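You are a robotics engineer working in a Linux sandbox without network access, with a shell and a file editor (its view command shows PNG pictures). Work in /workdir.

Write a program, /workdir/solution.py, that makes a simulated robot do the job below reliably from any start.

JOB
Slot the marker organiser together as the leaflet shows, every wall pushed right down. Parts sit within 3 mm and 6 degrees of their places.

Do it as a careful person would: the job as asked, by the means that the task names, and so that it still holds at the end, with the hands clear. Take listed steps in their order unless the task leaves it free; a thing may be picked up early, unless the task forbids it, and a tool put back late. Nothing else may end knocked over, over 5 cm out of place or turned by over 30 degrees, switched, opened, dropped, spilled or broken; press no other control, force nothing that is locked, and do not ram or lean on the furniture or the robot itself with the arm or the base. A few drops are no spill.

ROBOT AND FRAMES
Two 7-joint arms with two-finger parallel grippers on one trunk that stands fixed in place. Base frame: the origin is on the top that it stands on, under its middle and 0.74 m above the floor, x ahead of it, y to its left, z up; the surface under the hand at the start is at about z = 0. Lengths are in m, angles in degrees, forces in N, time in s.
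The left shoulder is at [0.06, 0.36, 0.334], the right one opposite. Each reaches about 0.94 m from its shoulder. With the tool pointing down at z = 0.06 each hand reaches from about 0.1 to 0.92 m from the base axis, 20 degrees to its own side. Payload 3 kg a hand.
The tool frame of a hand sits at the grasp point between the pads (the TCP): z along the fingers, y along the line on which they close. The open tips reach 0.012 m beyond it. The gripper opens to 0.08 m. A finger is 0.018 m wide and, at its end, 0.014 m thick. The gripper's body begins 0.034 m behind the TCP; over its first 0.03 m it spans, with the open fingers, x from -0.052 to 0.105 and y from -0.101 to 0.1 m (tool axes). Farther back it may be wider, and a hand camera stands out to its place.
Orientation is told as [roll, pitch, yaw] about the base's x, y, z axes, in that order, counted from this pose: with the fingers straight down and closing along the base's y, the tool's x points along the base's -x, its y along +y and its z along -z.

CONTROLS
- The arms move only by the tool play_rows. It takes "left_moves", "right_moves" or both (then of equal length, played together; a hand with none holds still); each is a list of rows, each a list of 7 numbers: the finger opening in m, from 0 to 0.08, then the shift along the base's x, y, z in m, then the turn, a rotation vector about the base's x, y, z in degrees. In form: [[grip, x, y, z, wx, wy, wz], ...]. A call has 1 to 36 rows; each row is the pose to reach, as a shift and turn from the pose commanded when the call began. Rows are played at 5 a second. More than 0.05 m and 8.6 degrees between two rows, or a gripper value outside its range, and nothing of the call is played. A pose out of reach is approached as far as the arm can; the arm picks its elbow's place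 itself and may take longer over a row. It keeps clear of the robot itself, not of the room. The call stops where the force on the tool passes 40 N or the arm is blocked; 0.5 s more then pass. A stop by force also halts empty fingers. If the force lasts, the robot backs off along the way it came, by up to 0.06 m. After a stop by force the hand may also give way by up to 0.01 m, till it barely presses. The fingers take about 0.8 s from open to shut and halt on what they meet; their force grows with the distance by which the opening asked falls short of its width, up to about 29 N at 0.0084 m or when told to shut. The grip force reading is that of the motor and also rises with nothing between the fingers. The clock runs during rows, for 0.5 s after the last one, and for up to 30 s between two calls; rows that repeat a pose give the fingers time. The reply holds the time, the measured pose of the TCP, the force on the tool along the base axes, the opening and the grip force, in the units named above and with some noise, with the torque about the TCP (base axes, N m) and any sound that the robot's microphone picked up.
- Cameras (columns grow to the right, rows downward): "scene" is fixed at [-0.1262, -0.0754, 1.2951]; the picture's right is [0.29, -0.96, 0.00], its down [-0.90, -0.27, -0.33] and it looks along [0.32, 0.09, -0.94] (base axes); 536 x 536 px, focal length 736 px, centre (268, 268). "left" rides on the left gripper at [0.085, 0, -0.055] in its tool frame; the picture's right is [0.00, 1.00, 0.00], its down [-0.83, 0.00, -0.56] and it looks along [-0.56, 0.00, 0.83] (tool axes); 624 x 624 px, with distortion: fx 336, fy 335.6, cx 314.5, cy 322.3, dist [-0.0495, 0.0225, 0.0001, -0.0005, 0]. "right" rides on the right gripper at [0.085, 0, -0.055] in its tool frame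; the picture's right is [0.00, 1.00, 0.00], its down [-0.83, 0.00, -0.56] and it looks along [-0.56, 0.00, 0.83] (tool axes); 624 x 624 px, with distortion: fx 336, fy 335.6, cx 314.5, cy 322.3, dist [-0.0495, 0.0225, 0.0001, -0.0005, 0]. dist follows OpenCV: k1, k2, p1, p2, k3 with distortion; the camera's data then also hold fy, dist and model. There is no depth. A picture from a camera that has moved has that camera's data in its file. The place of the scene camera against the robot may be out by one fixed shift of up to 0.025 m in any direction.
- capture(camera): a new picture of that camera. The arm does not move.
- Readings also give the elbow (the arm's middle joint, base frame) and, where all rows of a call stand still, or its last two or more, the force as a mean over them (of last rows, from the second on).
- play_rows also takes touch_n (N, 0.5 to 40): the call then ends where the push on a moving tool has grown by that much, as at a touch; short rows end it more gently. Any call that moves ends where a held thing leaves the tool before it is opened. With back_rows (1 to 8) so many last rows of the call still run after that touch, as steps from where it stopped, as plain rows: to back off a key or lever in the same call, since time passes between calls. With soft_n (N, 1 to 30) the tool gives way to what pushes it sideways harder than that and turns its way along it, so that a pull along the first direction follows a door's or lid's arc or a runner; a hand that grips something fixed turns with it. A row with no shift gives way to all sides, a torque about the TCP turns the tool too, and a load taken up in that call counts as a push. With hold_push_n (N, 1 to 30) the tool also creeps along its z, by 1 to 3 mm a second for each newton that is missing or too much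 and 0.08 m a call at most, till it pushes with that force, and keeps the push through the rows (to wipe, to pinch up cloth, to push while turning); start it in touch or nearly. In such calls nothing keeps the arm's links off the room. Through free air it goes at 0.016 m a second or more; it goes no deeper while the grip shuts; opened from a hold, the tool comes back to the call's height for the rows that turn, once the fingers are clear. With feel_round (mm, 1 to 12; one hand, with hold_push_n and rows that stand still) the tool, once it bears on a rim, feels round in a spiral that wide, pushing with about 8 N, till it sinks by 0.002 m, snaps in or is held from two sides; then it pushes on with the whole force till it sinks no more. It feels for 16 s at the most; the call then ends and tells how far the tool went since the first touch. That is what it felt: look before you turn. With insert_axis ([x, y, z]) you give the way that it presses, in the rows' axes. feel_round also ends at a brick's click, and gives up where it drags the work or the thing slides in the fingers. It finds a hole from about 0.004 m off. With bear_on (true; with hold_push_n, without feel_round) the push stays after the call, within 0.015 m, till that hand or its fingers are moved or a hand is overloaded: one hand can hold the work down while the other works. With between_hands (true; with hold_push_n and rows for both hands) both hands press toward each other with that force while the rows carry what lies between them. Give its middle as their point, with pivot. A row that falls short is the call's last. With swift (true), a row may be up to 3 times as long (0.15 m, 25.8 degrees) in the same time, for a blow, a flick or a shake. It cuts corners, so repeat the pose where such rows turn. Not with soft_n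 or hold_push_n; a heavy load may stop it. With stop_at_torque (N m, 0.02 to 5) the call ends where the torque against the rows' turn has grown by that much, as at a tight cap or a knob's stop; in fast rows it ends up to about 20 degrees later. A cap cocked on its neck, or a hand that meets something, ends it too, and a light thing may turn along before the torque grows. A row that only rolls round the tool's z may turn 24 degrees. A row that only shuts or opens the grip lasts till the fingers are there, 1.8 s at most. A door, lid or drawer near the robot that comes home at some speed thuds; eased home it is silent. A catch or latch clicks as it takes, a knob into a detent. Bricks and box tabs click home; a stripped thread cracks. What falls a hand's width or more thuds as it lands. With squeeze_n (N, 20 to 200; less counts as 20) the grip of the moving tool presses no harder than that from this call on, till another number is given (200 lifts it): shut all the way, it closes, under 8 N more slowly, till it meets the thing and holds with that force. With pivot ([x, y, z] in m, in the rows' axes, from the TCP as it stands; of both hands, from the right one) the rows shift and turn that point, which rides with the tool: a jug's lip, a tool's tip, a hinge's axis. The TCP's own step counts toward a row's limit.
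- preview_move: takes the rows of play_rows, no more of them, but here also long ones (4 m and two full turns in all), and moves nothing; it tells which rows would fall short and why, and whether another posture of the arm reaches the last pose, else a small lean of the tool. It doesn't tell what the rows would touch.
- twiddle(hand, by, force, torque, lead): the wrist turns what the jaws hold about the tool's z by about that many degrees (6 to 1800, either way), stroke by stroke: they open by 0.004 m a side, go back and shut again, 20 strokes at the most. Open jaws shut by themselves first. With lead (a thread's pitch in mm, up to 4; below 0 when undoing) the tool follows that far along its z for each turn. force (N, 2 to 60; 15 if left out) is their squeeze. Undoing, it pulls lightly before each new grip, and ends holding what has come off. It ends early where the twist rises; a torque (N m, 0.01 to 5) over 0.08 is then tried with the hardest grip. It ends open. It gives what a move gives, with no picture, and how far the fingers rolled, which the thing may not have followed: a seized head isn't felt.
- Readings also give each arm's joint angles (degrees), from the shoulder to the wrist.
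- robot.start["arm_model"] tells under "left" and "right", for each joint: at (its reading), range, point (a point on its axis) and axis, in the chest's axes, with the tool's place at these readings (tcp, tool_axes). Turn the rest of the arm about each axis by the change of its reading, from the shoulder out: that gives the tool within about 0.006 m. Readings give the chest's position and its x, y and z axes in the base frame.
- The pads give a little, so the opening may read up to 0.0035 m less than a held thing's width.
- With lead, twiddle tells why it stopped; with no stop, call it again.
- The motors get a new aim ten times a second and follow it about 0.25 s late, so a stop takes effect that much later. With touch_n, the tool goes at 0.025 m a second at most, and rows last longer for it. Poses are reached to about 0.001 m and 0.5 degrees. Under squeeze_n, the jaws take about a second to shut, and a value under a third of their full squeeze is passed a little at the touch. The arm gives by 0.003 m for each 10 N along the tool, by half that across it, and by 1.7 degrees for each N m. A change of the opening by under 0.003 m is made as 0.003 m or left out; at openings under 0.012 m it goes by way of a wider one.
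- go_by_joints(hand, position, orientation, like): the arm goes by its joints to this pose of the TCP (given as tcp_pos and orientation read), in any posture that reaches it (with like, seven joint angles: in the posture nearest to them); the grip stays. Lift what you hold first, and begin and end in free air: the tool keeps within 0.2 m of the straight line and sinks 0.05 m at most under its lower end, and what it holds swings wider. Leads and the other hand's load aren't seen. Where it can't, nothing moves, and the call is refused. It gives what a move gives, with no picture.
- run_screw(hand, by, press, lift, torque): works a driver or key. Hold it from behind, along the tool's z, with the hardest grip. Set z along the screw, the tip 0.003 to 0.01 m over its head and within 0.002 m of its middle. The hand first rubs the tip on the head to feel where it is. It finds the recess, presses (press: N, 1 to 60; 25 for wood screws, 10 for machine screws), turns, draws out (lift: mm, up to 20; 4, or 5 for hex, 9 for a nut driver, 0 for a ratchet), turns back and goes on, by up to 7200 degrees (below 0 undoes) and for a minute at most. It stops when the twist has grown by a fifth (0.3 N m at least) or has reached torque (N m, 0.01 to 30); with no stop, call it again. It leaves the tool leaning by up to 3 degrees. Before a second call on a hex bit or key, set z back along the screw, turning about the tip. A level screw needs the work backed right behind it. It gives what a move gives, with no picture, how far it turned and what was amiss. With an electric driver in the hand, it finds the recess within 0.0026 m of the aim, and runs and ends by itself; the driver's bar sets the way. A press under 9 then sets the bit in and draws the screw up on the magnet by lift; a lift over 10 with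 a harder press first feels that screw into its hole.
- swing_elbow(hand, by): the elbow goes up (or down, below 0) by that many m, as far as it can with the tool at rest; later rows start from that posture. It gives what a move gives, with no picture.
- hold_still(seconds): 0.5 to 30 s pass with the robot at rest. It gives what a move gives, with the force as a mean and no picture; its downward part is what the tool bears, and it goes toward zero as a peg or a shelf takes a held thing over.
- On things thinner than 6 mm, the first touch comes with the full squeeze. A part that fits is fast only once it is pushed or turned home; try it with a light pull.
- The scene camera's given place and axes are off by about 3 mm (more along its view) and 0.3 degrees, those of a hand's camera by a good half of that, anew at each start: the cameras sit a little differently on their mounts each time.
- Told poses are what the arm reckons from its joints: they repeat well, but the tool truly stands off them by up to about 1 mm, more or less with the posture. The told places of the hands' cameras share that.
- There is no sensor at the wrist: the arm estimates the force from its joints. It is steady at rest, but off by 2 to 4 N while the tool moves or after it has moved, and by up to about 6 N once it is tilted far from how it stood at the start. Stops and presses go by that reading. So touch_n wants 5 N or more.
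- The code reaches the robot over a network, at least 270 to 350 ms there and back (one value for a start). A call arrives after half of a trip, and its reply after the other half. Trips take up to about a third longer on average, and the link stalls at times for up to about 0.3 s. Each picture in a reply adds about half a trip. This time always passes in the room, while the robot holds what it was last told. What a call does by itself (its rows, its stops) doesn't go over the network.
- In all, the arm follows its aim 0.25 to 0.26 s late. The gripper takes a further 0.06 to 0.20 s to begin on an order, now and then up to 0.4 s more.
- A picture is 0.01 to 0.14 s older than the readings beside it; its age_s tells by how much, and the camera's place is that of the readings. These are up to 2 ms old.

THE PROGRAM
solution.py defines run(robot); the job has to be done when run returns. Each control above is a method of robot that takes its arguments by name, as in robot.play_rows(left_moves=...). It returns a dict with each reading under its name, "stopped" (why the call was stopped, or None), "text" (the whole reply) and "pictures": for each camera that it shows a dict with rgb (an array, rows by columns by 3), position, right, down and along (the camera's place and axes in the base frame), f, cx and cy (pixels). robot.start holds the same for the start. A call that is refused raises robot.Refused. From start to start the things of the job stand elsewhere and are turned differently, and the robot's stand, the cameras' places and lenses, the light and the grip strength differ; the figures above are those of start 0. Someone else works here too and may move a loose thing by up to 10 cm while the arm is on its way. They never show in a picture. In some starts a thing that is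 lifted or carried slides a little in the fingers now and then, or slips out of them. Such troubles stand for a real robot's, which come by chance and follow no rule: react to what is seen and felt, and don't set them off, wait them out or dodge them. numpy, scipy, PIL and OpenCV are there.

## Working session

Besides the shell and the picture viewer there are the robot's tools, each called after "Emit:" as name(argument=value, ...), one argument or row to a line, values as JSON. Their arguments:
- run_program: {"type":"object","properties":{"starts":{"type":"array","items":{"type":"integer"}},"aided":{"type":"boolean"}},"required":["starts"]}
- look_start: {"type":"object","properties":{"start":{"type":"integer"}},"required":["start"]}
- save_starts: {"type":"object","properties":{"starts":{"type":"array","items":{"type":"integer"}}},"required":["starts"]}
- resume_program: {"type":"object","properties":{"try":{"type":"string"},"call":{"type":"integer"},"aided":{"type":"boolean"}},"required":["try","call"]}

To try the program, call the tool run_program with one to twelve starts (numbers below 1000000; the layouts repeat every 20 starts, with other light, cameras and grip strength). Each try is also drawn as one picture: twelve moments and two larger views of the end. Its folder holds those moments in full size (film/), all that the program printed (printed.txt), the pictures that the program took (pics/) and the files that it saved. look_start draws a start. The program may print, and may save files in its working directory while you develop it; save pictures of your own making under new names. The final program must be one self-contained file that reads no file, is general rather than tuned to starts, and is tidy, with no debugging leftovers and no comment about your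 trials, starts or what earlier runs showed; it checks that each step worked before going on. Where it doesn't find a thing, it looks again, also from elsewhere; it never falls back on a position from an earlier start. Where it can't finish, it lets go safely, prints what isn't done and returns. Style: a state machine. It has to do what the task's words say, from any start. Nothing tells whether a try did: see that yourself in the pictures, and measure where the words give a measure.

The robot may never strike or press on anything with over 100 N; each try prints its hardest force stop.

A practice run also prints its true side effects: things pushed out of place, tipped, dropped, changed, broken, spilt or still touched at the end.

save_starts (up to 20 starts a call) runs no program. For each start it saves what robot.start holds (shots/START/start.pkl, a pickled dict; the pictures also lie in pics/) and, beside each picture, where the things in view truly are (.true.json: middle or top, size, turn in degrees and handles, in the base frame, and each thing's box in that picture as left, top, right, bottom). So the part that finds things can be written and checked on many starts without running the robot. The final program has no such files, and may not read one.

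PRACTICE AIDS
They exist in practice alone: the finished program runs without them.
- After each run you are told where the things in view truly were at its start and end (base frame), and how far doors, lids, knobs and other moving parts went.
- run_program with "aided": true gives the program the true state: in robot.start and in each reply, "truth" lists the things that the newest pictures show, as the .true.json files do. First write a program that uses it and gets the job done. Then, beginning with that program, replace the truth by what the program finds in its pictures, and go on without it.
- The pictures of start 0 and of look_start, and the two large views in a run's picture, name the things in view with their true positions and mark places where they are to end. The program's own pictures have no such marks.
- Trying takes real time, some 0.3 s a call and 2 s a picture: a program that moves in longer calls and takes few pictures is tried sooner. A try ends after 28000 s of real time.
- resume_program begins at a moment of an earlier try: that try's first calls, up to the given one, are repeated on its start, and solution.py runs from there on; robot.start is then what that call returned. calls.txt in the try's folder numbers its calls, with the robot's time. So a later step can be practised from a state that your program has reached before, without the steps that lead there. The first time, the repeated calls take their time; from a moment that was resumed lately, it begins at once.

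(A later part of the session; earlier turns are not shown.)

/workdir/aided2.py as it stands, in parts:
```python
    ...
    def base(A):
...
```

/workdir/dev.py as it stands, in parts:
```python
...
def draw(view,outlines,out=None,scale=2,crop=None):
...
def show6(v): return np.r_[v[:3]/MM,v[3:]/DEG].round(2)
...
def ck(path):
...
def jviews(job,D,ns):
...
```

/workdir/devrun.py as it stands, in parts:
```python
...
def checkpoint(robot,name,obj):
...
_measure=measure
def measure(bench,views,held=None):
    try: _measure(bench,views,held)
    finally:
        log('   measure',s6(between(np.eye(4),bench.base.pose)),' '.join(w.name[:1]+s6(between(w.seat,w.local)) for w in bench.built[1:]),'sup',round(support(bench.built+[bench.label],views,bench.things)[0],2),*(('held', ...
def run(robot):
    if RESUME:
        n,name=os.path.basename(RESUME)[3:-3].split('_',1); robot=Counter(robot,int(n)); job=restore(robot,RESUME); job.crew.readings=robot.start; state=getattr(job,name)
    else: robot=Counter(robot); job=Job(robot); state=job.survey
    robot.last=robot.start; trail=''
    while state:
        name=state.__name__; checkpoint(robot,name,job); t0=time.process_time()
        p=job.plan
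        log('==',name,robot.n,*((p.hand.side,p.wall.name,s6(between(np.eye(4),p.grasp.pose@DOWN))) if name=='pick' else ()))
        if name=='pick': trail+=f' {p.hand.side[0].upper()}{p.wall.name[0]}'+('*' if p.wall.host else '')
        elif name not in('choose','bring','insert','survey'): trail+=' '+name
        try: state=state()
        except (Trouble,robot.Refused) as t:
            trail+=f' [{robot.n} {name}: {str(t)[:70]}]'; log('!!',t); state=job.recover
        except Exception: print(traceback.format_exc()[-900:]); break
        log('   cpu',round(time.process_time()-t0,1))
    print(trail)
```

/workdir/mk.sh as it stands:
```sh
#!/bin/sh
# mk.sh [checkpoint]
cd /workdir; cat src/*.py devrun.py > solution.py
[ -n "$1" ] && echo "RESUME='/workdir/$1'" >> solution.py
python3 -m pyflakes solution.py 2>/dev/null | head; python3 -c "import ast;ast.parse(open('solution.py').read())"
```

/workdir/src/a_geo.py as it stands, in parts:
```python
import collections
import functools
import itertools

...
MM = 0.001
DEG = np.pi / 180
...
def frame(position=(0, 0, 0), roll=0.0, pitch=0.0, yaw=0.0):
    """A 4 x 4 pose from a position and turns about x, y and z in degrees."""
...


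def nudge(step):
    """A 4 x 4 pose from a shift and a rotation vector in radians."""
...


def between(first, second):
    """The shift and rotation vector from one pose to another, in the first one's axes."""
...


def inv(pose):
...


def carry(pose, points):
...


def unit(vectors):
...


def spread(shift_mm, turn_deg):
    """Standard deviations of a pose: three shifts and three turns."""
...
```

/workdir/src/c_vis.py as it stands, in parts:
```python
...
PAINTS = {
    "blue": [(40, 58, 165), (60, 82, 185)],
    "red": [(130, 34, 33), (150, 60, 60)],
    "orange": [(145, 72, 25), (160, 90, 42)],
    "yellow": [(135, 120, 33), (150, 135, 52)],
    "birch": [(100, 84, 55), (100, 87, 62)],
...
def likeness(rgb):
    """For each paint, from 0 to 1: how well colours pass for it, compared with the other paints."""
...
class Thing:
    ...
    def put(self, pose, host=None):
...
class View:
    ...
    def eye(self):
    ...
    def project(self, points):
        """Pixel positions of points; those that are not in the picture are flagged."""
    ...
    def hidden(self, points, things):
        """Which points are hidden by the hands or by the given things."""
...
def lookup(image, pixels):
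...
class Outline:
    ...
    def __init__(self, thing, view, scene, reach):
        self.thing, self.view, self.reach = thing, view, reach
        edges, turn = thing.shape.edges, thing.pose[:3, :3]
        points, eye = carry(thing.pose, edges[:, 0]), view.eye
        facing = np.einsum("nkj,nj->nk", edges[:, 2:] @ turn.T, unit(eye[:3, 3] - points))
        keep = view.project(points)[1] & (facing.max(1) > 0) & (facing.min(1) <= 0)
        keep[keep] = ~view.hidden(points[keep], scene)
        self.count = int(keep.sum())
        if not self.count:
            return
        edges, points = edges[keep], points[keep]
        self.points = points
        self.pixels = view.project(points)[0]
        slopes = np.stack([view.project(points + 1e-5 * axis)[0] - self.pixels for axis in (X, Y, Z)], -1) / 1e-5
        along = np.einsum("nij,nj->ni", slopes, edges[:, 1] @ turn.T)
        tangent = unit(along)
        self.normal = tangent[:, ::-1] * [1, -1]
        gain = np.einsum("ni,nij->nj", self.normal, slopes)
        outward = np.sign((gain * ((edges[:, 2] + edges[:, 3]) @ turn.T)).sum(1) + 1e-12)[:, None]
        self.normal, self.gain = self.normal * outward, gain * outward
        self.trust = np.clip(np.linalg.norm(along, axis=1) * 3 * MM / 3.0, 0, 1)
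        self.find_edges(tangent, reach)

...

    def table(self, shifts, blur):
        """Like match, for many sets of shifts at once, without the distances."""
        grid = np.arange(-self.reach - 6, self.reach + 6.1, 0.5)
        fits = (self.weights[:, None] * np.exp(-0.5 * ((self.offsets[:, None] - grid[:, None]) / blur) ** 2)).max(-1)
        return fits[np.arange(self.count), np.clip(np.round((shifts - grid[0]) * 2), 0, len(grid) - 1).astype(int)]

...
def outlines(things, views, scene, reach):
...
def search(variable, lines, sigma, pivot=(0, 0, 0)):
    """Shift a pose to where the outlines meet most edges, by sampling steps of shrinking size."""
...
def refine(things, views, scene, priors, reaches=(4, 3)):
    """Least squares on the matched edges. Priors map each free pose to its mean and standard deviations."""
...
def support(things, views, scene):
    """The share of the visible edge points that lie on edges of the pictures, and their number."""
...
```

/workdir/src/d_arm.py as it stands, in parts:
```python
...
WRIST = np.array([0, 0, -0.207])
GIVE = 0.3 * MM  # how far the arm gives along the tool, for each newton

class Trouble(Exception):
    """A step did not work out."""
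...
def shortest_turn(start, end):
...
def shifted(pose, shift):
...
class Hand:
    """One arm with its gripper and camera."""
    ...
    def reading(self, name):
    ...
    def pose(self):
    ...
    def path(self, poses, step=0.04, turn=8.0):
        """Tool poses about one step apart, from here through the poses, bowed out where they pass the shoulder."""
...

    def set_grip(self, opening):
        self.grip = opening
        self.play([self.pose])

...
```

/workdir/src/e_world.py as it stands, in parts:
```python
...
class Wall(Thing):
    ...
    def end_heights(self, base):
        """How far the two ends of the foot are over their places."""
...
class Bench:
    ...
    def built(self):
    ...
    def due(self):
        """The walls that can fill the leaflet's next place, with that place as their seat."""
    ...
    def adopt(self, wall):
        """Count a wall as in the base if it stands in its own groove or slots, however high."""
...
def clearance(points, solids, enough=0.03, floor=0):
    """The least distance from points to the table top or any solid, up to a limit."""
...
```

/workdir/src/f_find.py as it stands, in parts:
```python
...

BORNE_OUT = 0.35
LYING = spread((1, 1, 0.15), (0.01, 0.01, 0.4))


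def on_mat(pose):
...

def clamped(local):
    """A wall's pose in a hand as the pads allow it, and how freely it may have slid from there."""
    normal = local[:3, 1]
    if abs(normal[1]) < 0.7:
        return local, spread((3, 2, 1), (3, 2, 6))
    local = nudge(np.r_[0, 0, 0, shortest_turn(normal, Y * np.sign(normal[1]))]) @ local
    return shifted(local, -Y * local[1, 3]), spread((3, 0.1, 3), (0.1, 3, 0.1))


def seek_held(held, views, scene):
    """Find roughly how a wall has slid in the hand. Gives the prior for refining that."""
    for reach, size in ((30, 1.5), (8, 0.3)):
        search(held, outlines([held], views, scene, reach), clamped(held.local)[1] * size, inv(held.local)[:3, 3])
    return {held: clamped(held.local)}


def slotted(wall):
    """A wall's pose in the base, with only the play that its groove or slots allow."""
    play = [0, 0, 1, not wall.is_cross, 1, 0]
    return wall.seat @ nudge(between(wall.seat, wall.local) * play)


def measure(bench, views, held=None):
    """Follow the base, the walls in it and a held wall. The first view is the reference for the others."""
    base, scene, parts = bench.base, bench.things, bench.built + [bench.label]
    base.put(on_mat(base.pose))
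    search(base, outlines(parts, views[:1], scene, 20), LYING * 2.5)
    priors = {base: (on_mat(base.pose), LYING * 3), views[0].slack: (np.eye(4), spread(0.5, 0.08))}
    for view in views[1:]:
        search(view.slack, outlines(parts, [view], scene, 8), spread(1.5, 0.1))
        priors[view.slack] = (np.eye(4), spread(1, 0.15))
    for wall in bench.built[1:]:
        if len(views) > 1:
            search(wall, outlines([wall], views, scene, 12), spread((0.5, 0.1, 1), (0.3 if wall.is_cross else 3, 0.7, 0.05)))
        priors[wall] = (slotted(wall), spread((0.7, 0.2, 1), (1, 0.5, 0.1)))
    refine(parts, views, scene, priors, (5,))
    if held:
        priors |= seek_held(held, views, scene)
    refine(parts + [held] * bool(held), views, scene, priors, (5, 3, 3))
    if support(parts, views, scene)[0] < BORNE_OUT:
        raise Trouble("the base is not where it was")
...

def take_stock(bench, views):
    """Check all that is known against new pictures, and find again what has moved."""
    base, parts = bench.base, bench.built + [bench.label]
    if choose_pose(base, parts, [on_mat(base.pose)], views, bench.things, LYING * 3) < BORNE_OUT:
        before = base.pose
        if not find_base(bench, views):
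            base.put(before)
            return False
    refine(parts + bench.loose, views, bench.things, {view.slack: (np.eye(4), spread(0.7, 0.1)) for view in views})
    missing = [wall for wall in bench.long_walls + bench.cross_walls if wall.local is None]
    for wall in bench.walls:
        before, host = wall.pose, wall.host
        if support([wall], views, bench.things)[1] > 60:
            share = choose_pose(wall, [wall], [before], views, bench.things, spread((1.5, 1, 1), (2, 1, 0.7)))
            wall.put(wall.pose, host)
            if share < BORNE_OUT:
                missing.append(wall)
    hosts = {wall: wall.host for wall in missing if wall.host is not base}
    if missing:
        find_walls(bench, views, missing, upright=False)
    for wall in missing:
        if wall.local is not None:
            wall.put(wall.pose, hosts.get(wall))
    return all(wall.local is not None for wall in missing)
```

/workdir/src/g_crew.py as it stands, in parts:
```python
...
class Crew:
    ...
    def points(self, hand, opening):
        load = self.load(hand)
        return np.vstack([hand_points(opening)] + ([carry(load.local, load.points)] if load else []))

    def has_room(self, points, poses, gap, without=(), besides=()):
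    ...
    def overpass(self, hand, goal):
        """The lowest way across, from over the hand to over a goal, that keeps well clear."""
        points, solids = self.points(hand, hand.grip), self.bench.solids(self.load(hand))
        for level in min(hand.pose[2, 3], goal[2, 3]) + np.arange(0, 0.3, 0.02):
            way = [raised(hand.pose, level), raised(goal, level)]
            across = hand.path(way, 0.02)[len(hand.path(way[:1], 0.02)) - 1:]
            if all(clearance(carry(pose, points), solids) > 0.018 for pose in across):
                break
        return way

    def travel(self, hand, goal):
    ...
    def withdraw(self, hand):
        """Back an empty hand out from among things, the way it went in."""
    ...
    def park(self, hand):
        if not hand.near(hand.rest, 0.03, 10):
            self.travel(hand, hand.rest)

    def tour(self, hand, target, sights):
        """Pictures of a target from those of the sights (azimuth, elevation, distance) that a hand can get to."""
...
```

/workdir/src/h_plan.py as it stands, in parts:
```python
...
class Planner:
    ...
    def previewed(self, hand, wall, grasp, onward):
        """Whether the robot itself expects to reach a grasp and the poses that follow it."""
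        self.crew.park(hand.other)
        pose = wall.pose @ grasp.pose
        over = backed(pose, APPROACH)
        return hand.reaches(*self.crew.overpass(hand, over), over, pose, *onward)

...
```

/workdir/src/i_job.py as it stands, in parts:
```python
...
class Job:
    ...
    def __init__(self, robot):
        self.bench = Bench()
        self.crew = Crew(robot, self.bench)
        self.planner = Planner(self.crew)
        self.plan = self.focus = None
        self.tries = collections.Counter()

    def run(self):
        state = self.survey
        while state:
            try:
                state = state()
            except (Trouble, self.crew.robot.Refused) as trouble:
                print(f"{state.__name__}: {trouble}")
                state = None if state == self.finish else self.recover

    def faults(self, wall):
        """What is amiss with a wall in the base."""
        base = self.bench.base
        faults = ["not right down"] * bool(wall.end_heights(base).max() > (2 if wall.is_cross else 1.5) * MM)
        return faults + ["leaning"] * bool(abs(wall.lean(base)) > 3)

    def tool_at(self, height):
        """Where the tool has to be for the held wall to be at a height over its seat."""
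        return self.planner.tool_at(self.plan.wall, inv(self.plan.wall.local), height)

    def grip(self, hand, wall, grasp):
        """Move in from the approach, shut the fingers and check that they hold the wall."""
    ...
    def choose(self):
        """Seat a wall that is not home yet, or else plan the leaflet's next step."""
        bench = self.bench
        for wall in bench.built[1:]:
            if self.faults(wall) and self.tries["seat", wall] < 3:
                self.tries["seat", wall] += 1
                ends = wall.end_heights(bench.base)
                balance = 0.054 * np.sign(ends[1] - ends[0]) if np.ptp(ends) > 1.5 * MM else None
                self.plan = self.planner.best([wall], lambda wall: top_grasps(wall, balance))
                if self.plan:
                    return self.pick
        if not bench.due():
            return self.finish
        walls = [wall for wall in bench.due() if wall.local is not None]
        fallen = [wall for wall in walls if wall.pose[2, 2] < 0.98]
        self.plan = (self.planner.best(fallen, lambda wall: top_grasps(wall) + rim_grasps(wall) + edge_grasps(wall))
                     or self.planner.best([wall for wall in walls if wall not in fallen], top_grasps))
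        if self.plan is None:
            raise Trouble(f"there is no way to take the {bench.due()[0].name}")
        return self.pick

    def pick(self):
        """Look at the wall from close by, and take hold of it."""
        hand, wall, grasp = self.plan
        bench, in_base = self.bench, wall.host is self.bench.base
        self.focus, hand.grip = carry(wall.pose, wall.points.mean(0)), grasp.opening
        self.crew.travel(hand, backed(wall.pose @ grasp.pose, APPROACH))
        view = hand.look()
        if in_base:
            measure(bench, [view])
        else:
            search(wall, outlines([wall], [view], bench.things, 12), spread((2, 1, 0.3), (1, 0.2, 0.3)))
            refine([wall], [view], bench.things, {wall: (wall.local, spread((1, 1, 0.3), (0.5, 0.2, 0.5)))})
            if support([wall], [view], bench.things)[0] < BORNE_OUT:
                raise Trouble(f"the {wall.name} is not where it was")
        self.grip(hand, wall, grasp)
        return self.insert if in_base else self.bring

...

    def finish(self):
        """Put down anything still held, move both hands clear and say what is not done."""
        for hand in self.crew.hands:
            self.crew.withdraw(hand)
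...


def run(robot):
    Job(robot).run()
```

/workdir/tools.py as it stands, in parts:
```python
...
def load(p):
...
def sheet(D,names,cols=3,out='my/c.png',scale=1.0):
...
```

View /workdir/runs/031_start43/film.png

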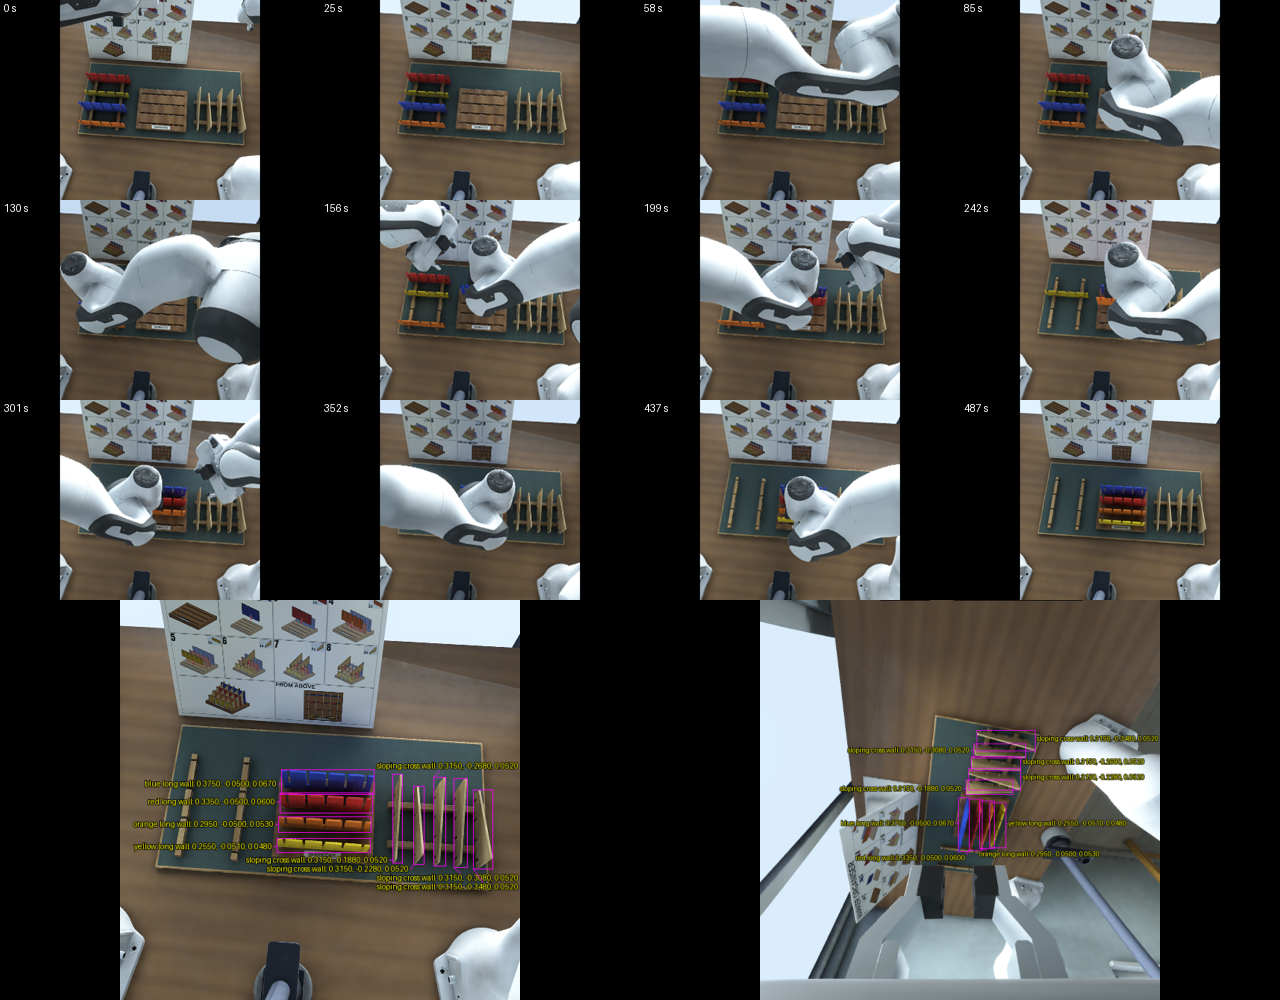

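```bash
cd /workdir && cat > my/fk.py <<'E'
from dev import *
M=pickle.load(open(sorted(glob.glob('shots/*/start.pkl'))[0],'rb'))['arm_model']
def fk(side,q):
    m=M[side]; T=np.eye(4); pts=[]
    for a,p,q0,qq in zip(m['axis'],m['point'],m['at'],q):
        p=np.array(p); pts.append(carry(T,p)+[0,0,.334])
        T=T@frame(p)@nudge(np.r_[0,0,0,np.array(a)*(qq-q0)*DEG])@frame(-p)
    return np.array(pts),carry(T,m['tcp'])+[0,0,.334]
if __name__=='__main__':
  np.set_printoptions(precision=3)
  for s,q in (('left',[64,-49,-40,119,-26,101,-73]),('left',[64,-44,-42,106,-29,108,-78]),('left',[24,-29,-23,108,-11,99,-98]),('left',[86,-24,-53,157,20,34,-97]),('right',[60,-36,-49,161,4,49,-100]),('right',[35,-44,14,171,18,36,-17]),('right',[94,-20,-40,161,-21,37,-17])):
    P,t=fk(s,q); print(s,q,'j3',P[2],'elbow',P[3],'wrist',P[4],t)
E
python3 my/fk.py; grep "stopped" runs/031_start43/log.txt | grep -v '!!' | cut -c1-200; python3 - <<'E'
from tools import *
sheet('runs/031_start43',['p046','p047','p079','p080','p216' if 0 else 'p215','p014'],3,scale=0.9)
E
```

```text
left [64, -49, -40, 119, -26, 101, -73] j3 [-0.045  0.574  0.541] elbow [0.021 0.56  0.589] wrist [0.359 0.419 0.732] [0.428 0.365 0.525]
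left [64, -44, -42, 106, -29, 108, -78] j3 [-0.036  0.557  0.561] elbow [0.033 0.542 0.604] wrist [0.368 0.452 0.787] [0.448 0.42  0.579]
left [24, -29, -23, 108, -11, 99, -98] j3 [-0.08   0.422  0.61 ] elbow [-0.006  0.425  0.647] wrist [0.361 0.428 0.786] [0.449 0.425 0.579]
left [86, -24, -53, 157, 20, 34, -97] j3 [0.051 0.488 0.623] elbow [0.12  0.448 0.643] wrist [0.318 0.206 0.405] [0.357 0.082 0.221]
right [60, -36, -49, 161, 4, 49, -100] j3 [-0.033 -0.521  0.59 ] elbow [ 0.043 -0.514  0.621] wrist [ 0.328 -0.326  0.428] [ 0.367 -0.209  0.24 ]
right [35, -44, 14, 171, 18, 36, -17] j3 [-0.12  -0.486  0.561] elbow [-0.084 -0.436  0.617] wrist [ 0.186 -0.206  0.449] [ 0.297 -0.114  0.276]
right [94, -20, -40, 161, -21, 37, -17] j3 [ 0.067 -0.468  0.631] elbow [ 0.116 -0.405  0.653] wrist [ 0.228 -0.135  0.39 ] [ 0.252 -0.052  0.182]
214 l 15 t=403.9 [0.4297, 0.3682, 0.5238] [-1.5, -3.8, -102.2] F [-0.9, 0.9, -0.3] w 0.08 [64, -49, -40, 119, -26, 101, -73] stopped in row 5 (left hand): the arm was blocked (forearm on something out
221 l 15 t=413.8 [0.4294, 0.3669, 0.5232] [-1.3, -4.2, -102.1] F [-0.5, 2.3, -2.4] w 0.08 [64, -49, -40, 119, -26, 101, -73] stopped in row 5 (left hand): the arm was blocked (forearm on something out
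228 l 15 t=424.0 [0.4279, 0.3636, 0.5189] [-1.2, -4.3, -102.6] F [0.2, 1.5, -0.2] w 0.08 [63, -49, -40, 120, -25, 100, -73] stopped in row 5 (left hand): the arm was blocked (forearm on something outs
235 l 15 t=434.1 [0.4269, 0.3606, 0.5159] [-1.5, -4.6, -102.6] F [-1.5, 0.6, -0.2] w 0.08 [63, -49, -40, 121, -25, 100, -73] stopped in row 5 (left hand): the arm was blocked; the commanded pose is no
242 l 15 t=444.3 [0.4276, 0.3641, 0.5185] [-1.4, -4.5, -102.3] F [-0.4, 1.2, -0.8] w 0.08 [63, -49, -40, 120, -25, 100, -73] stopped in row 5 (left hand): the arm was blocked; the commanded pose is no
249 l 15 t=454.5 [0.4249, 0.3568, 0.5122] [-1.1, -4.9, -102.8] F [-0.5, 0.9, 0.5] w 0.08 [63, -50, -40, 122, -24, 98, -73] stopped in row 5 (left hand): the arm was blocked (forearm on something outsi
256 l 15 t=464.9 [0.4214, 0.3468, 0.5019] [-1.4, -5.4, -103.2] F [-0.3, 1.2, -2.7] w 0.08 [62, -50, -40, 124, -24, 97, -73] stopped in row 6 (left hand): the arm was blocked (forearm on something outs
263 l 15 t=475.2 [0.4217, 0.3503, 0.5036] [-1.5, -5.7, -103.2] F [1.5, 1.7, -1.3] w 0.08 [62, -50, -40, 124, -23, 97, -73] stopped in row 6 (left hand): the arm was blocked (forearm on something outsi
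```

View /workdir/my/c.png

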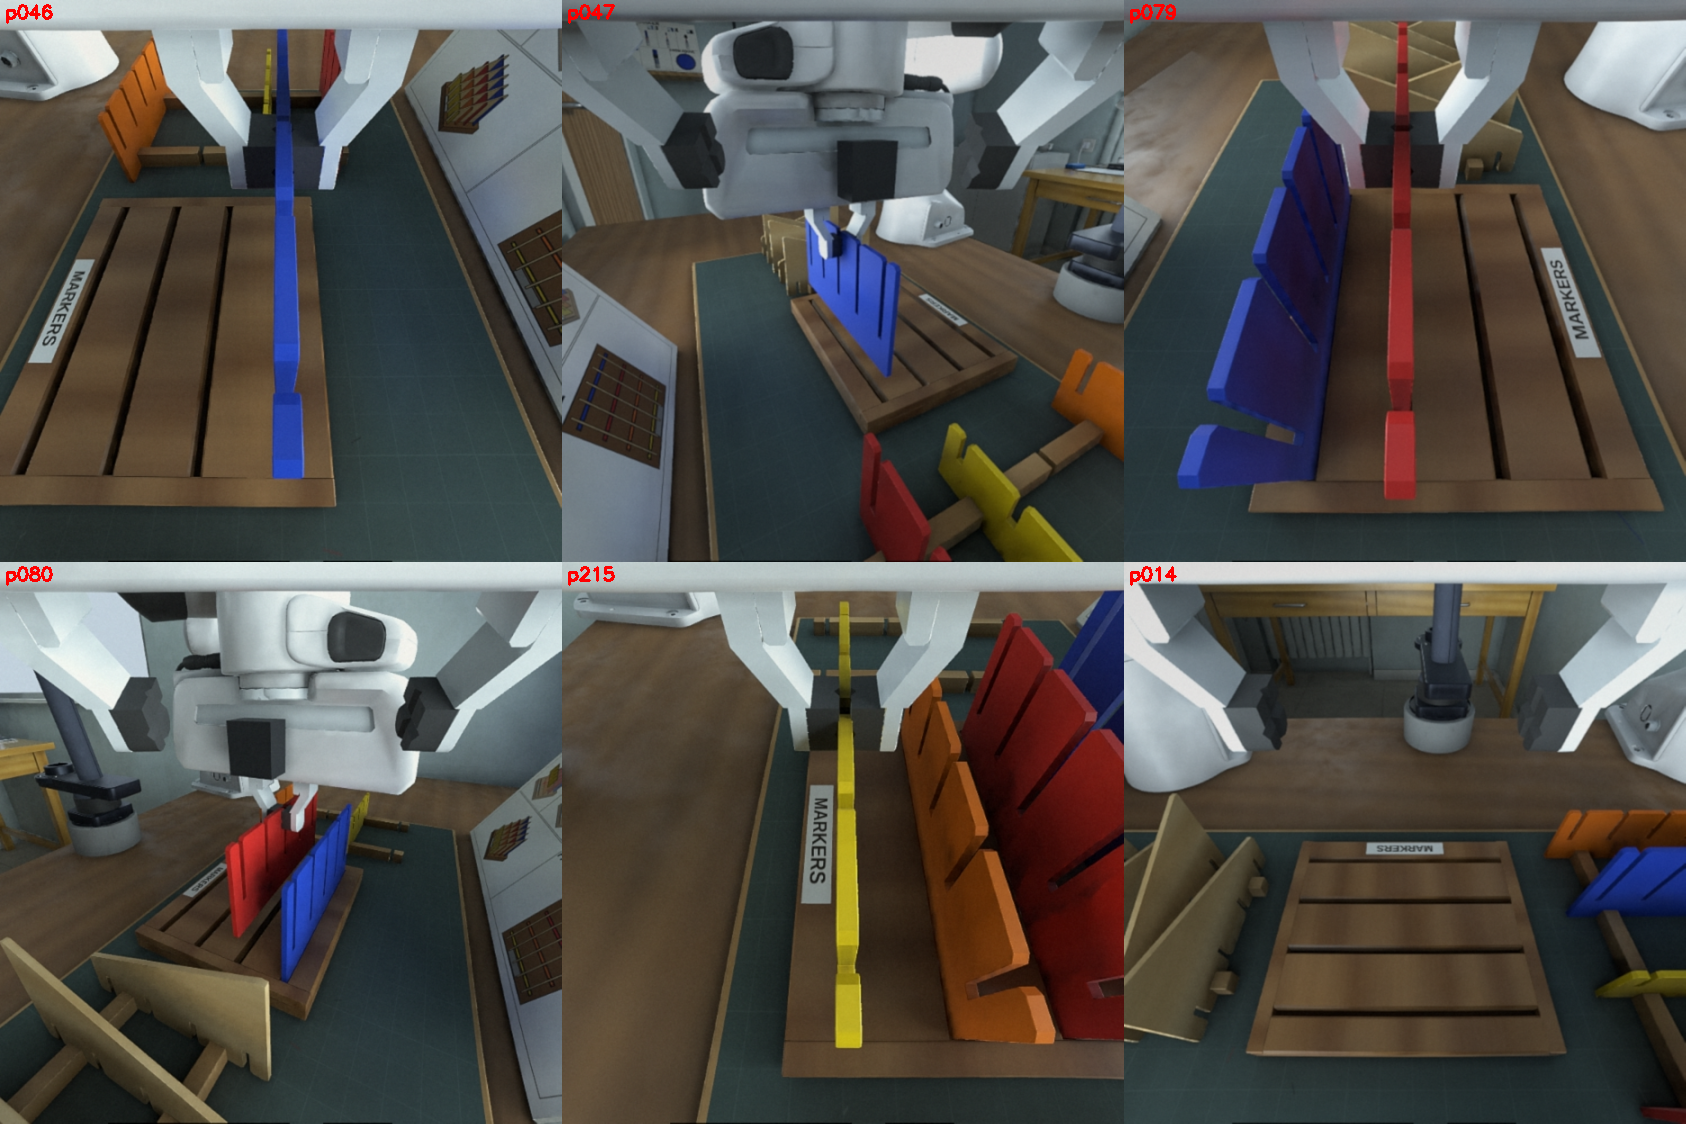

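```bash
cd /workdir && cat > my/t1.py <<'E'
from dev import *
D='runs/031_start43'
job=ck(f'{D}/ck_109_insert.ck'); B=job.bench; hand,w,_=job.plan
def at(job,D,n):
    job.crew.readings=load(f'{D}/p{n:03d}.pkl')['reply']
for ns in ([112,113],[115,116]):
    at(job,D,ns[0]); V=jviews(job,D,ns); L0=w.local.copy()
    measure(B,V,None); 
    for name in ('stay','search'):
        w.local=L0
        pri=seek_held(w,V,B.things) if name=='search' else {w:clamped(w.local)}
        print(name,'rough',show6(between(B.base.pose@w.seat,w.pose)))
        refine([w],V,B.things,pri,(5,3,3))
        print('   ',show6(between(B.base.pose@w.seat,w.pose)),[np.round(support([w],[v],B.things),2) for v in V],show6(w.doubt))
    w.local=L0
ims=[]
lines=outlines([w],V,B.things,3)
for v in V:
    im=draw(v,lines,scale=3); c=(623-v.project(carry(B.base.pose,[-0.02,0,0.05]))[0])*3
    ims.append(cv2.getRectSubPix(im,(800,1100),tuple(map(float,c))))
cv2.imwrite('my/c.png',np.hstack(ims))
E
python3 my/t1.py
```

```text
stay rough [ 0.49 -0.49 33.39 -0.09  0.03 -0.06]
    [ 1.17 -0.24 33.73 -0.24  0.15 -0.12] [array([ 0.43, 71.04]), array([  0.77, 122.64])] [0.25 0.07 0.22 0.07 0.23 0.05]
search rough [ 0.99  0.01 33.08 -0.04 -0.   -0.07]
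    [ 1.13 -0.23 33.7  -0.24  0.15 -0.11] [array([ 0.42, 70.97]), array([  0.76, 122.63])] [0.25 0.07 0.22 0.07 0.23 0.05]
stay rough [ 0.33 -1.01 14.55 -0.19  0.04 -0.05]
    [ 1.8  -0.73 14.23 -0.47 -0.74 -0.12] [array([ 0.31, 71.32]), array([  0.48, 119.95])] [0.36 0.08 0.33 0.07 0.33 0.06]
search rough [ 2.36 -0.75  8.04 -0.14 -0.66 -0.1 ]
    [ 1.91 -0.86  8.2  -0.34 -0.39 -0.07] [array([ 0.24, 81.88]), array([  0.54, 110.37])] [0.36 0.08 0.37 0.08 0.34 0.06]
```

View /workdir/my/c.png

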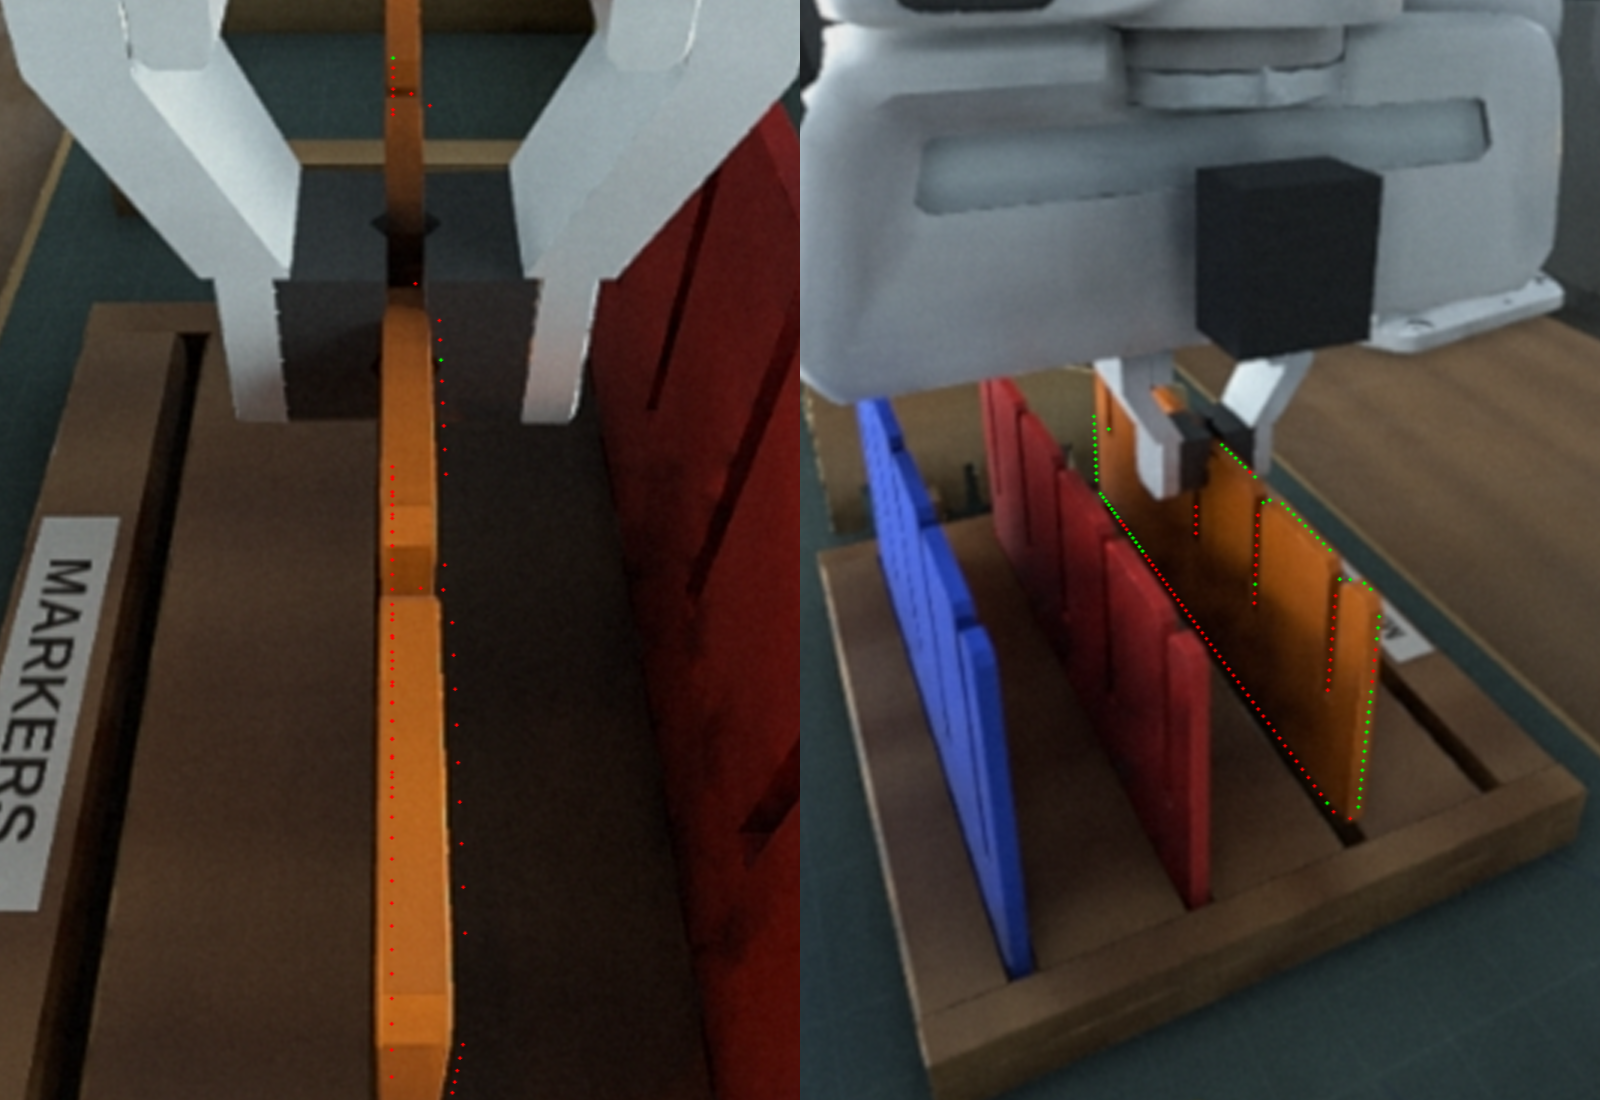

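```bash
cd /workdir && python3 - <<'E'
p='src/c_vis.py'; s=open(p).read()
old=s[s.index("        facing = np.einsum(\"nkj"):s.index("    def table(self")]
new='''        facing = np.einsum("nkj,nj->nk", edges[:, 2:] @ turn.T, unit(eye[:3, 3] - points)) > 0
        across = (np.abs(edges[:, 1, 1]) > 0.9) & (thing.shape.field is not None)
        keep = view.project(points)[1] & facing.any(1) & (across | ~facing.all(1))
        keep[keep] = ~view.hidden(points[keep], scene)
        self.count = int(keep.sum())
        if not self.count:
            return
        edges, points, across, crease = edges[keep], points[keep], across[keep], facing[keep].all(1)
        self.points = points
        self.pixels = view.project(points)[0]
        slopes = np.stack([view.project(points + 1e-5 * axis)[0] - self.pixels for axis in (X, Y, Z)], -1) / 1e-5
        along = np.einsum("nij,nj->ni", slopes, edges[:, 1] @ turn.T)
        tangent = unit(along)
        self.normal = tangent[:, ::-1] * [1, -1]
        gain = np.einsum("ni,nij->nj", self.normal, slopes)
        outward, darker = (edges[:, 2] + edges[:, 3]) @ turn.T, (edges[:, 2] - edges[:, 3]) @ turn.T
        outward[crease] = -darker[crease] * darker[crease, 2:]
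        sign = np.sign((gain * outward).sum(1) + 1e-12)[:, None]
        self.normal, self.gain = self.normal * sign, gain * sign
        length = np.linalg.norm(along, axis=1) * MM
        self.trust = np.where(across, np.clip(2 * length - 2, 0, 5), np.minimum(length, 1))
        self.find_edges(tangent, across)

    def find_edges(self, tangent, across):
        """Edges where the thing's paint ends. Across a wall's rim, a step into the shade counts as well."""
        steps = np.arange(-self.reach - 3, self.reach + 3.1, 0.5)
        line = self.pixels[:, None] + steps[:, None] * self.normal[:, None]
        profile = np.mean([lookup(self.view.rgb, line + k * tangent[:, None]) for k in (-1.5, 0, 1.5)], 0)
        slope = (profile[:, 6:-2] - profile[:, 2:-6]) / 2
        inside, outside = (likeness(part)[self.thing.paint] for part in (profile[:, :-8], profile[:, 8:]))
        shade = slope @ unit(np.array(PAINTS[self.thing.paint][0]))
        plain = ~across[:, None] | (shade > 0)
        strength = np.sqrt(np.maximum((slope ** 2).sum(-1) - 0.85 * plain * shade ** 2, 0))
        before, here, after = strength[:, :-2], strength[:, 1:-1], strength[:, 2:]
        weight = (here > before) * (here >= after) * here ** 2 / (here ** 2 + 1.5 ** 2)
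        weight *= (inside * (1 - 0.7 * plain * outside))[:, 1:-1]
        place = steps[5:-5] + 0.25 * (before - after) / np.minimum(before - 2 * here + after, -1e-6)
        best = np.argsort(-weight, 1)[:, :3 + self.reach // 6]
        self.offsets = np.take_along_axis(place, best, 1)
        self.weights = np.take_along_axis(weight, best, 1)

'''
s=s.replace(old,new)
open(p,'w').write(s)

p='src/f_find.py'; s=open(p).read()
old=s[s.index("def clamped(local):"):s.index("def take_stock(")]
new='''def clamped(local):
    """A wall's pose in a hand as the pads allow it, and how freely it may slide from there."""
    normal = local[:3, 1]
    if abs(normal[1]) < 0.7:
        return local, spread((3, 2, 1), (3, 2, 6))
    local = nudge(np.r_[0, 0, 0, shortest_turn(normal, Y * np.sign(normal[1]))]) @ local
    return shifted(local, -Y * local[1, 3]), spread((3, 0.1, 3), (0.1, 3, 0.1))


def slotted(wall):
    """A wall's pose in the base as its groove or slots allow it, and how freely it may move from there."""
    raised_up = np.abs(wall.end_heights(wall.host)).max() > SEATED
    play = [0, 0, raised_up, not wall.is_cross, raised_up, 0]
    return (wall.seat @ nudge(between(wall.seat, wall.local) * play),
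            spread((0.5, 0.1, 2), (0.3 if wall.is_cross else 3, 1, 0.05)))


def follow(wall, allowed, views, scene):
    """Look for a wall round where it is thought to be. It counts as moved only if the edges clearly say so."""
    before, (share, count) = wall.local, support([wall], views, scene)
    freedom = allowed()[1]
    pivot = inv(before)[:3, 3] if isinstance(wall.host, Hand) else np.zeros(3)
    for reach, size in ((30, 1.5), (8, 0.3)):
        search(wall, outlines([wall], views, scene, reach), freedom * size, pivot)
    refine([wall], views, scene, {wall: (wall.local, freedom)})
    new_share, new_count = support([wall], views, scene)
    moved = (new_share - 0.3) * new_count > (share - 0.3) * count + 0.08 * count + 4
    if not moved:
        wall.local = before
    return moved


def measure(bench, views, held=None):
    """Follow the base, the walls in it and a held wall. The first view is the reference for the others."""
    base, scene, fixed = bench.base, bench.things, bench.built + [bench.label]
    base.put(on_mat(base.pose))
    search(base, outlines(fixed, views[:1], scene, 20), LYING * 2.5)
    priors = {base: (on_mat(base.pose), LYING * 3), views[0].slack: (np.eye(4), spread(0.5, 0.08))}
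    for view in views[1:]:
        search(view.slack, outlines(fixed, [view], scene, 8), spread(1.5, 0.1))
        priors[view.slack] = (np.eye(4), spread(1, 0.15))
    allowed = {wall: functools.partial(slotted, wall) for wall in bench.built[1:]}
    if held:
        allowed[held] = lambda: clamped(held.local)
    for wall in allowed:
        wall.local, freedom = allowed[wall]()
        priors[wall] = wall.local, np.maximum(freedom * [0.15, 1, 0.15, 0.3, 0.1, 1], spread(0.1, 0.05))
    parts = fixed + [held] * bool(held)
    refine(parts, views, scene, priors, (6, 4))
    for wall in allowed:
        if len(views) > 1 and follow(wall, allowed[wall], views, scene):
            priors[wall] = allowed[wall]()
    refine(parts, views, scene, priors, (3, 3))
    if support(fixed, views, scene)[0] < BORNE_OUT:
        raise Trouble("the base is not where it was")
    if held and support([held], views, scene)[0] < BORNE_OUT:
        raise Trouble(f"the {held.name} is not in the hand as expected")


def measure_held(bench, views, held):
    """Follow a held wall, from the holding hand's view and from others."""
    follow(held, lambda: clamped(held.local), views, bench.things)
    priors = {held: clamped(held.local)} | {view.slack: (np.eye(4), spread(0.5, 0.08)) for view in views}
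    refine([held], views, bench.things, priors, (5, 3, 3))
    if support([held], views, bench.things)[0] < BORNE_OUT:
        raise Trouble(f"the {held.name} is not in the hand as expected")


'''
s=s.replace(old,new)
s=s.replace("BORNE_OUT = 0.35\n","BORNE_OUT = 0.35\nSEATED = 1.5 * MM\n")
open(p,'w').write(s)

p='src/d_arm.py'; s=open(p).read()
s=s.replace('''    def set_grip(self, opening):''','''    def square_elbow(self):
        """At rest, undo the elbow's drift to the side, where the room's walls may be."""
        if abs(self.reading("joint angles")[2] - REST_JOINTS[2]) > 8:
            self.rig.readings = self.rig.robot.go_by_joints(
                hand=self.side, position=self.reading("tcp_pos"), orientation=self.reading("orientation"),
                like=REST_JOINTS)

    def set_grip(self, opening):''')
s=s.replace("GIVE = 0.3","REST_JOINTS = [-3, -27, 0, 108, 0, 98, -108]\nGIVE = 0.3")
open(p,'w').write(s)
p='src/g_crew.py'; s=open(p).read()
s=s.replace('''            self.travel(hand, hand.rest)
''','''            self.travel(hand, hand.rest)
        hand.square_elbow()
''')
open(p,'w').write(s)
p='src/h_plan.py'; s=open(p).read()
s=s.replace('''        self.crew.park(hand.other)
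''','')
open(p,'w').write(s)
p='src/i_job.py'; s=open(p).read()
s=s.replace('''        bench = self.bench
        for wall in bench.built[1:]:
''','''        bench = self.bench
        for hand in sorted(self.crew.hands, key=lambda hand: hand.opening):
            self.crew.park(hand)
        for wall in bench.built[1:]:
''')
open(p,'w').write(s)

p='devrun.py'; s=open(p).read()
s=s.replace('''def measure(bench,views,held=None):
''','''_look=Hand.look
def look(s):
    v=_look(s); v.n=s.rig.robot.n; return v
Hand.look=look
def measure(bench,views,held=None):
    checkpoint(JOB.crew.robot,'m',(JOB,[v.n for v in views],held))
''')
s=s.replace("def run(robot):\n","def run(robot):\n    global JOB\n").replace("robot.last=robot.start; trail=''","robot.last=robot.start; trail=''; JOB=job")
open(p,'w').write(s)
E
cat > my/t1.py <<'E'
from dev import *
D='runs/031_start43'
job=ck(f'{D}/ck_109_insert.ck'); B=job.bench; hand,w,_=job.plan
def at(job,D,n):
    job.crew.readings=load(f'{D}/p{n:03d}.pkl')['reply']
for ns in ([112,113],[115,116],[127,128]):
    at(job,D,ns[0]); V=jviews(job,D,ns); t=time.time()
    measure(B,V,w); 
    print('   ',show6(between(B.base.pose@w.seat,w.pose)),[np.round(support([w],[v],B.things),2) for v in V],show6(w.doubt),time.time()-t)
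    if ns[0]==115:
        ims=[]
        lines=outlines([w],V,B.things,3)
        for v in V:
            im=draw(v,lines,scale=3); c=(623-v.project(carry(B.base.pose,[-0.02,0,0.05]))[0])*3
            ims.append(cv2.getRectSubPix(im,(600,1100),tuple(map(float,c))))
        cv2.imwrite('my/c.png',np.hstack(ims))
B.adopt(w); at(job,D,131); V=jviews(job,D,[131,132]); measure(B,V); print(show6(between(B.base.pose@w.seat,w.pose)))
E
python3 my/t1.py
```

```text
    [ 0.19  0.22 33.21 -0.08 -0.02  0.  ] [array([  0.6 , 141.78]), array([  0.76, 125.98])] [0.32 0.1  0.27 0.05 0.09 0.07] 1.0396909713745117
    [-0.28  0.37 14.25 -0.19 -0.03 -0.05] [array([  0.58, 140.78]), array([  0.49, 122.07])] [0.32 0.1  0.27 0.05 0.1  0.07] 1.0931100845336914
    [-0.38 -0.14  0.03 -0.18 -0.05 -0.  ] [array([  0.6 , 140.05]), array([ 0.39, 71.08])] [0.33 0.1  0.27 0.05 0.1  0.07] 0.8072400093078613
[-0.08  0.07 -0.09  0.05 -0.12  0.05]
```

View /workdir/my/c.png

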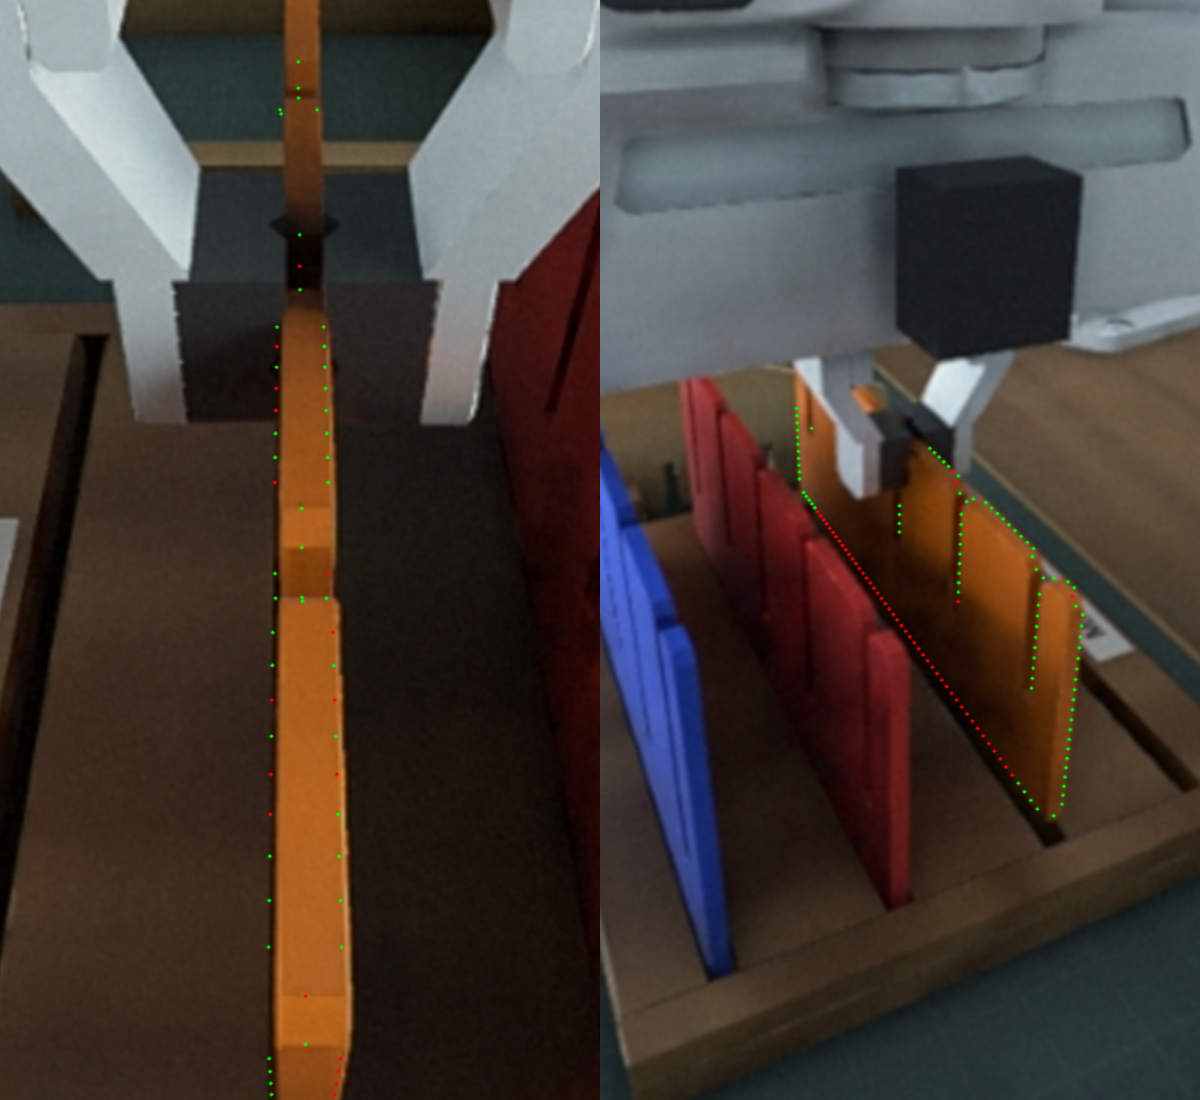

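```bash
cd /workdir && python3 - <<'E'
p='src/i_job.py'; s=open(p).read()
old=s[s.index("    def finish(self):"):s.index("def run(robot):")]
new='''    def inspect(self):
        """Check the finished organiser from both sides and from above."""
        crew, bench, views = self.crew, self.bench, []
        for hand in crew.hands:
            side = 90 * hand.outward
            views += crew.tour(hand, carry(bench.base.pose, Z * 0.06),
                               [(side, 60, 0.26), (0.7 * side, 35, 0.28), (1.7 * side, 65, 0.26)])
            crew.park(hand)
        measure(bench, views)
        for wall in bench.built[1:]:
            if support([wall], views, bench.things)[0] < 0.7 * BORNE_OUT:
                raise Trouble(f"the {wall.name} is not in its place")
        return self.choose if any(map(self.needs_seating, bench.built[1:])) else self.finish

    def finish(self):
        """Put back anything still held, say what is not done and move both hands clear."""
        crew, bench = self.crew, self.bench
        for wall in bench.long_walls + bench.cross_walls:
            faults = self.faults(wall) if wall.host is bench.base else ["not in the base"]
            if faults:
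                print(f"Not done: the {wall.name} is {' and '.join(faults)}.")
        for hand in crew.hands:
            with contextlib.suppress(Trouble, crew.robot.Refused):
                if wall := crew.load(hand):
                    pose = self.taken_from @ inv(wall.local)
                    hand.play(hand.path(crew.overpass(hand, pose), 0.02))
                    hand.play(hand.path([pose], 0.01), touch_n=6)
                    wall.put(wall.pose)
                crew.withdraw(hand)
                crew.park(hand)


'''
s=s.replace(old,new)
s=s.replace('''        if not bench.due():
            return self.finish''','''        if not bench.due():
            return self.inspect''')
s=s.replace('''            if self.faults(wall) and self.tries["seat", wall] < 3:''','''            if self.needs_seating(wall):''')
s=s.replace('''    def tool_at(self, height):''','''    def needs_seating(self, wall):
        return bool(self.faults(wall)) and self.tries["seat", wall] < 3

    def tool_at(self, height):''')
s=s.replace("self.plan = self.focus = None","self.plan = self.focus = self.taken_from = None")
s=s.replace('''        self.grip(hand, wall, grasp)
        return self.insert if''','''        self.taken_from = wall.pose
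        self.grip(hand, wall, grasp)
        return self.insert if''')
s=s.replace('''                state = None if state == self.finish else self.recover''','''                state = self.recover''')
s=s.replace('''bool(wall.end_heights(base).max() > (2 if wall.is_cross else 1.5) * MM)''','''bool(wall.end_heights(base).max() > SEATED)''')
open(p,'w').write(s)
p='src/a_geo.py'; s=open(p).read()
s=s.replace("import collections\n","import collections\nimport contextlib\n")
open(p,'w').write(s)
p='src/g_crew.py'; s=open(p).read()
s=s.replace('''        points, solids = self.points(hand, hand.grip), self.bench.solids(self.load(hand))
''','''        load = self.load(hand)
        points, solids, gap = self.points(hand, hand.grip), self.bench.solids(load), 0.018 if load else 0.035
''').replace('''clearance(carry(pose, points), solids) > 0.018 for''','''clearance(carry(pose, points), solids, gap) >= gap for''')
open(p,'w').write(s)
p='devrun.py'; s=open(p).read()
s=s.replace("'insert','survey')","'insert','survey','inspect','finish')")
open(p,'w').write(s)
E
./mk.sh
```

```text
(no output)
```

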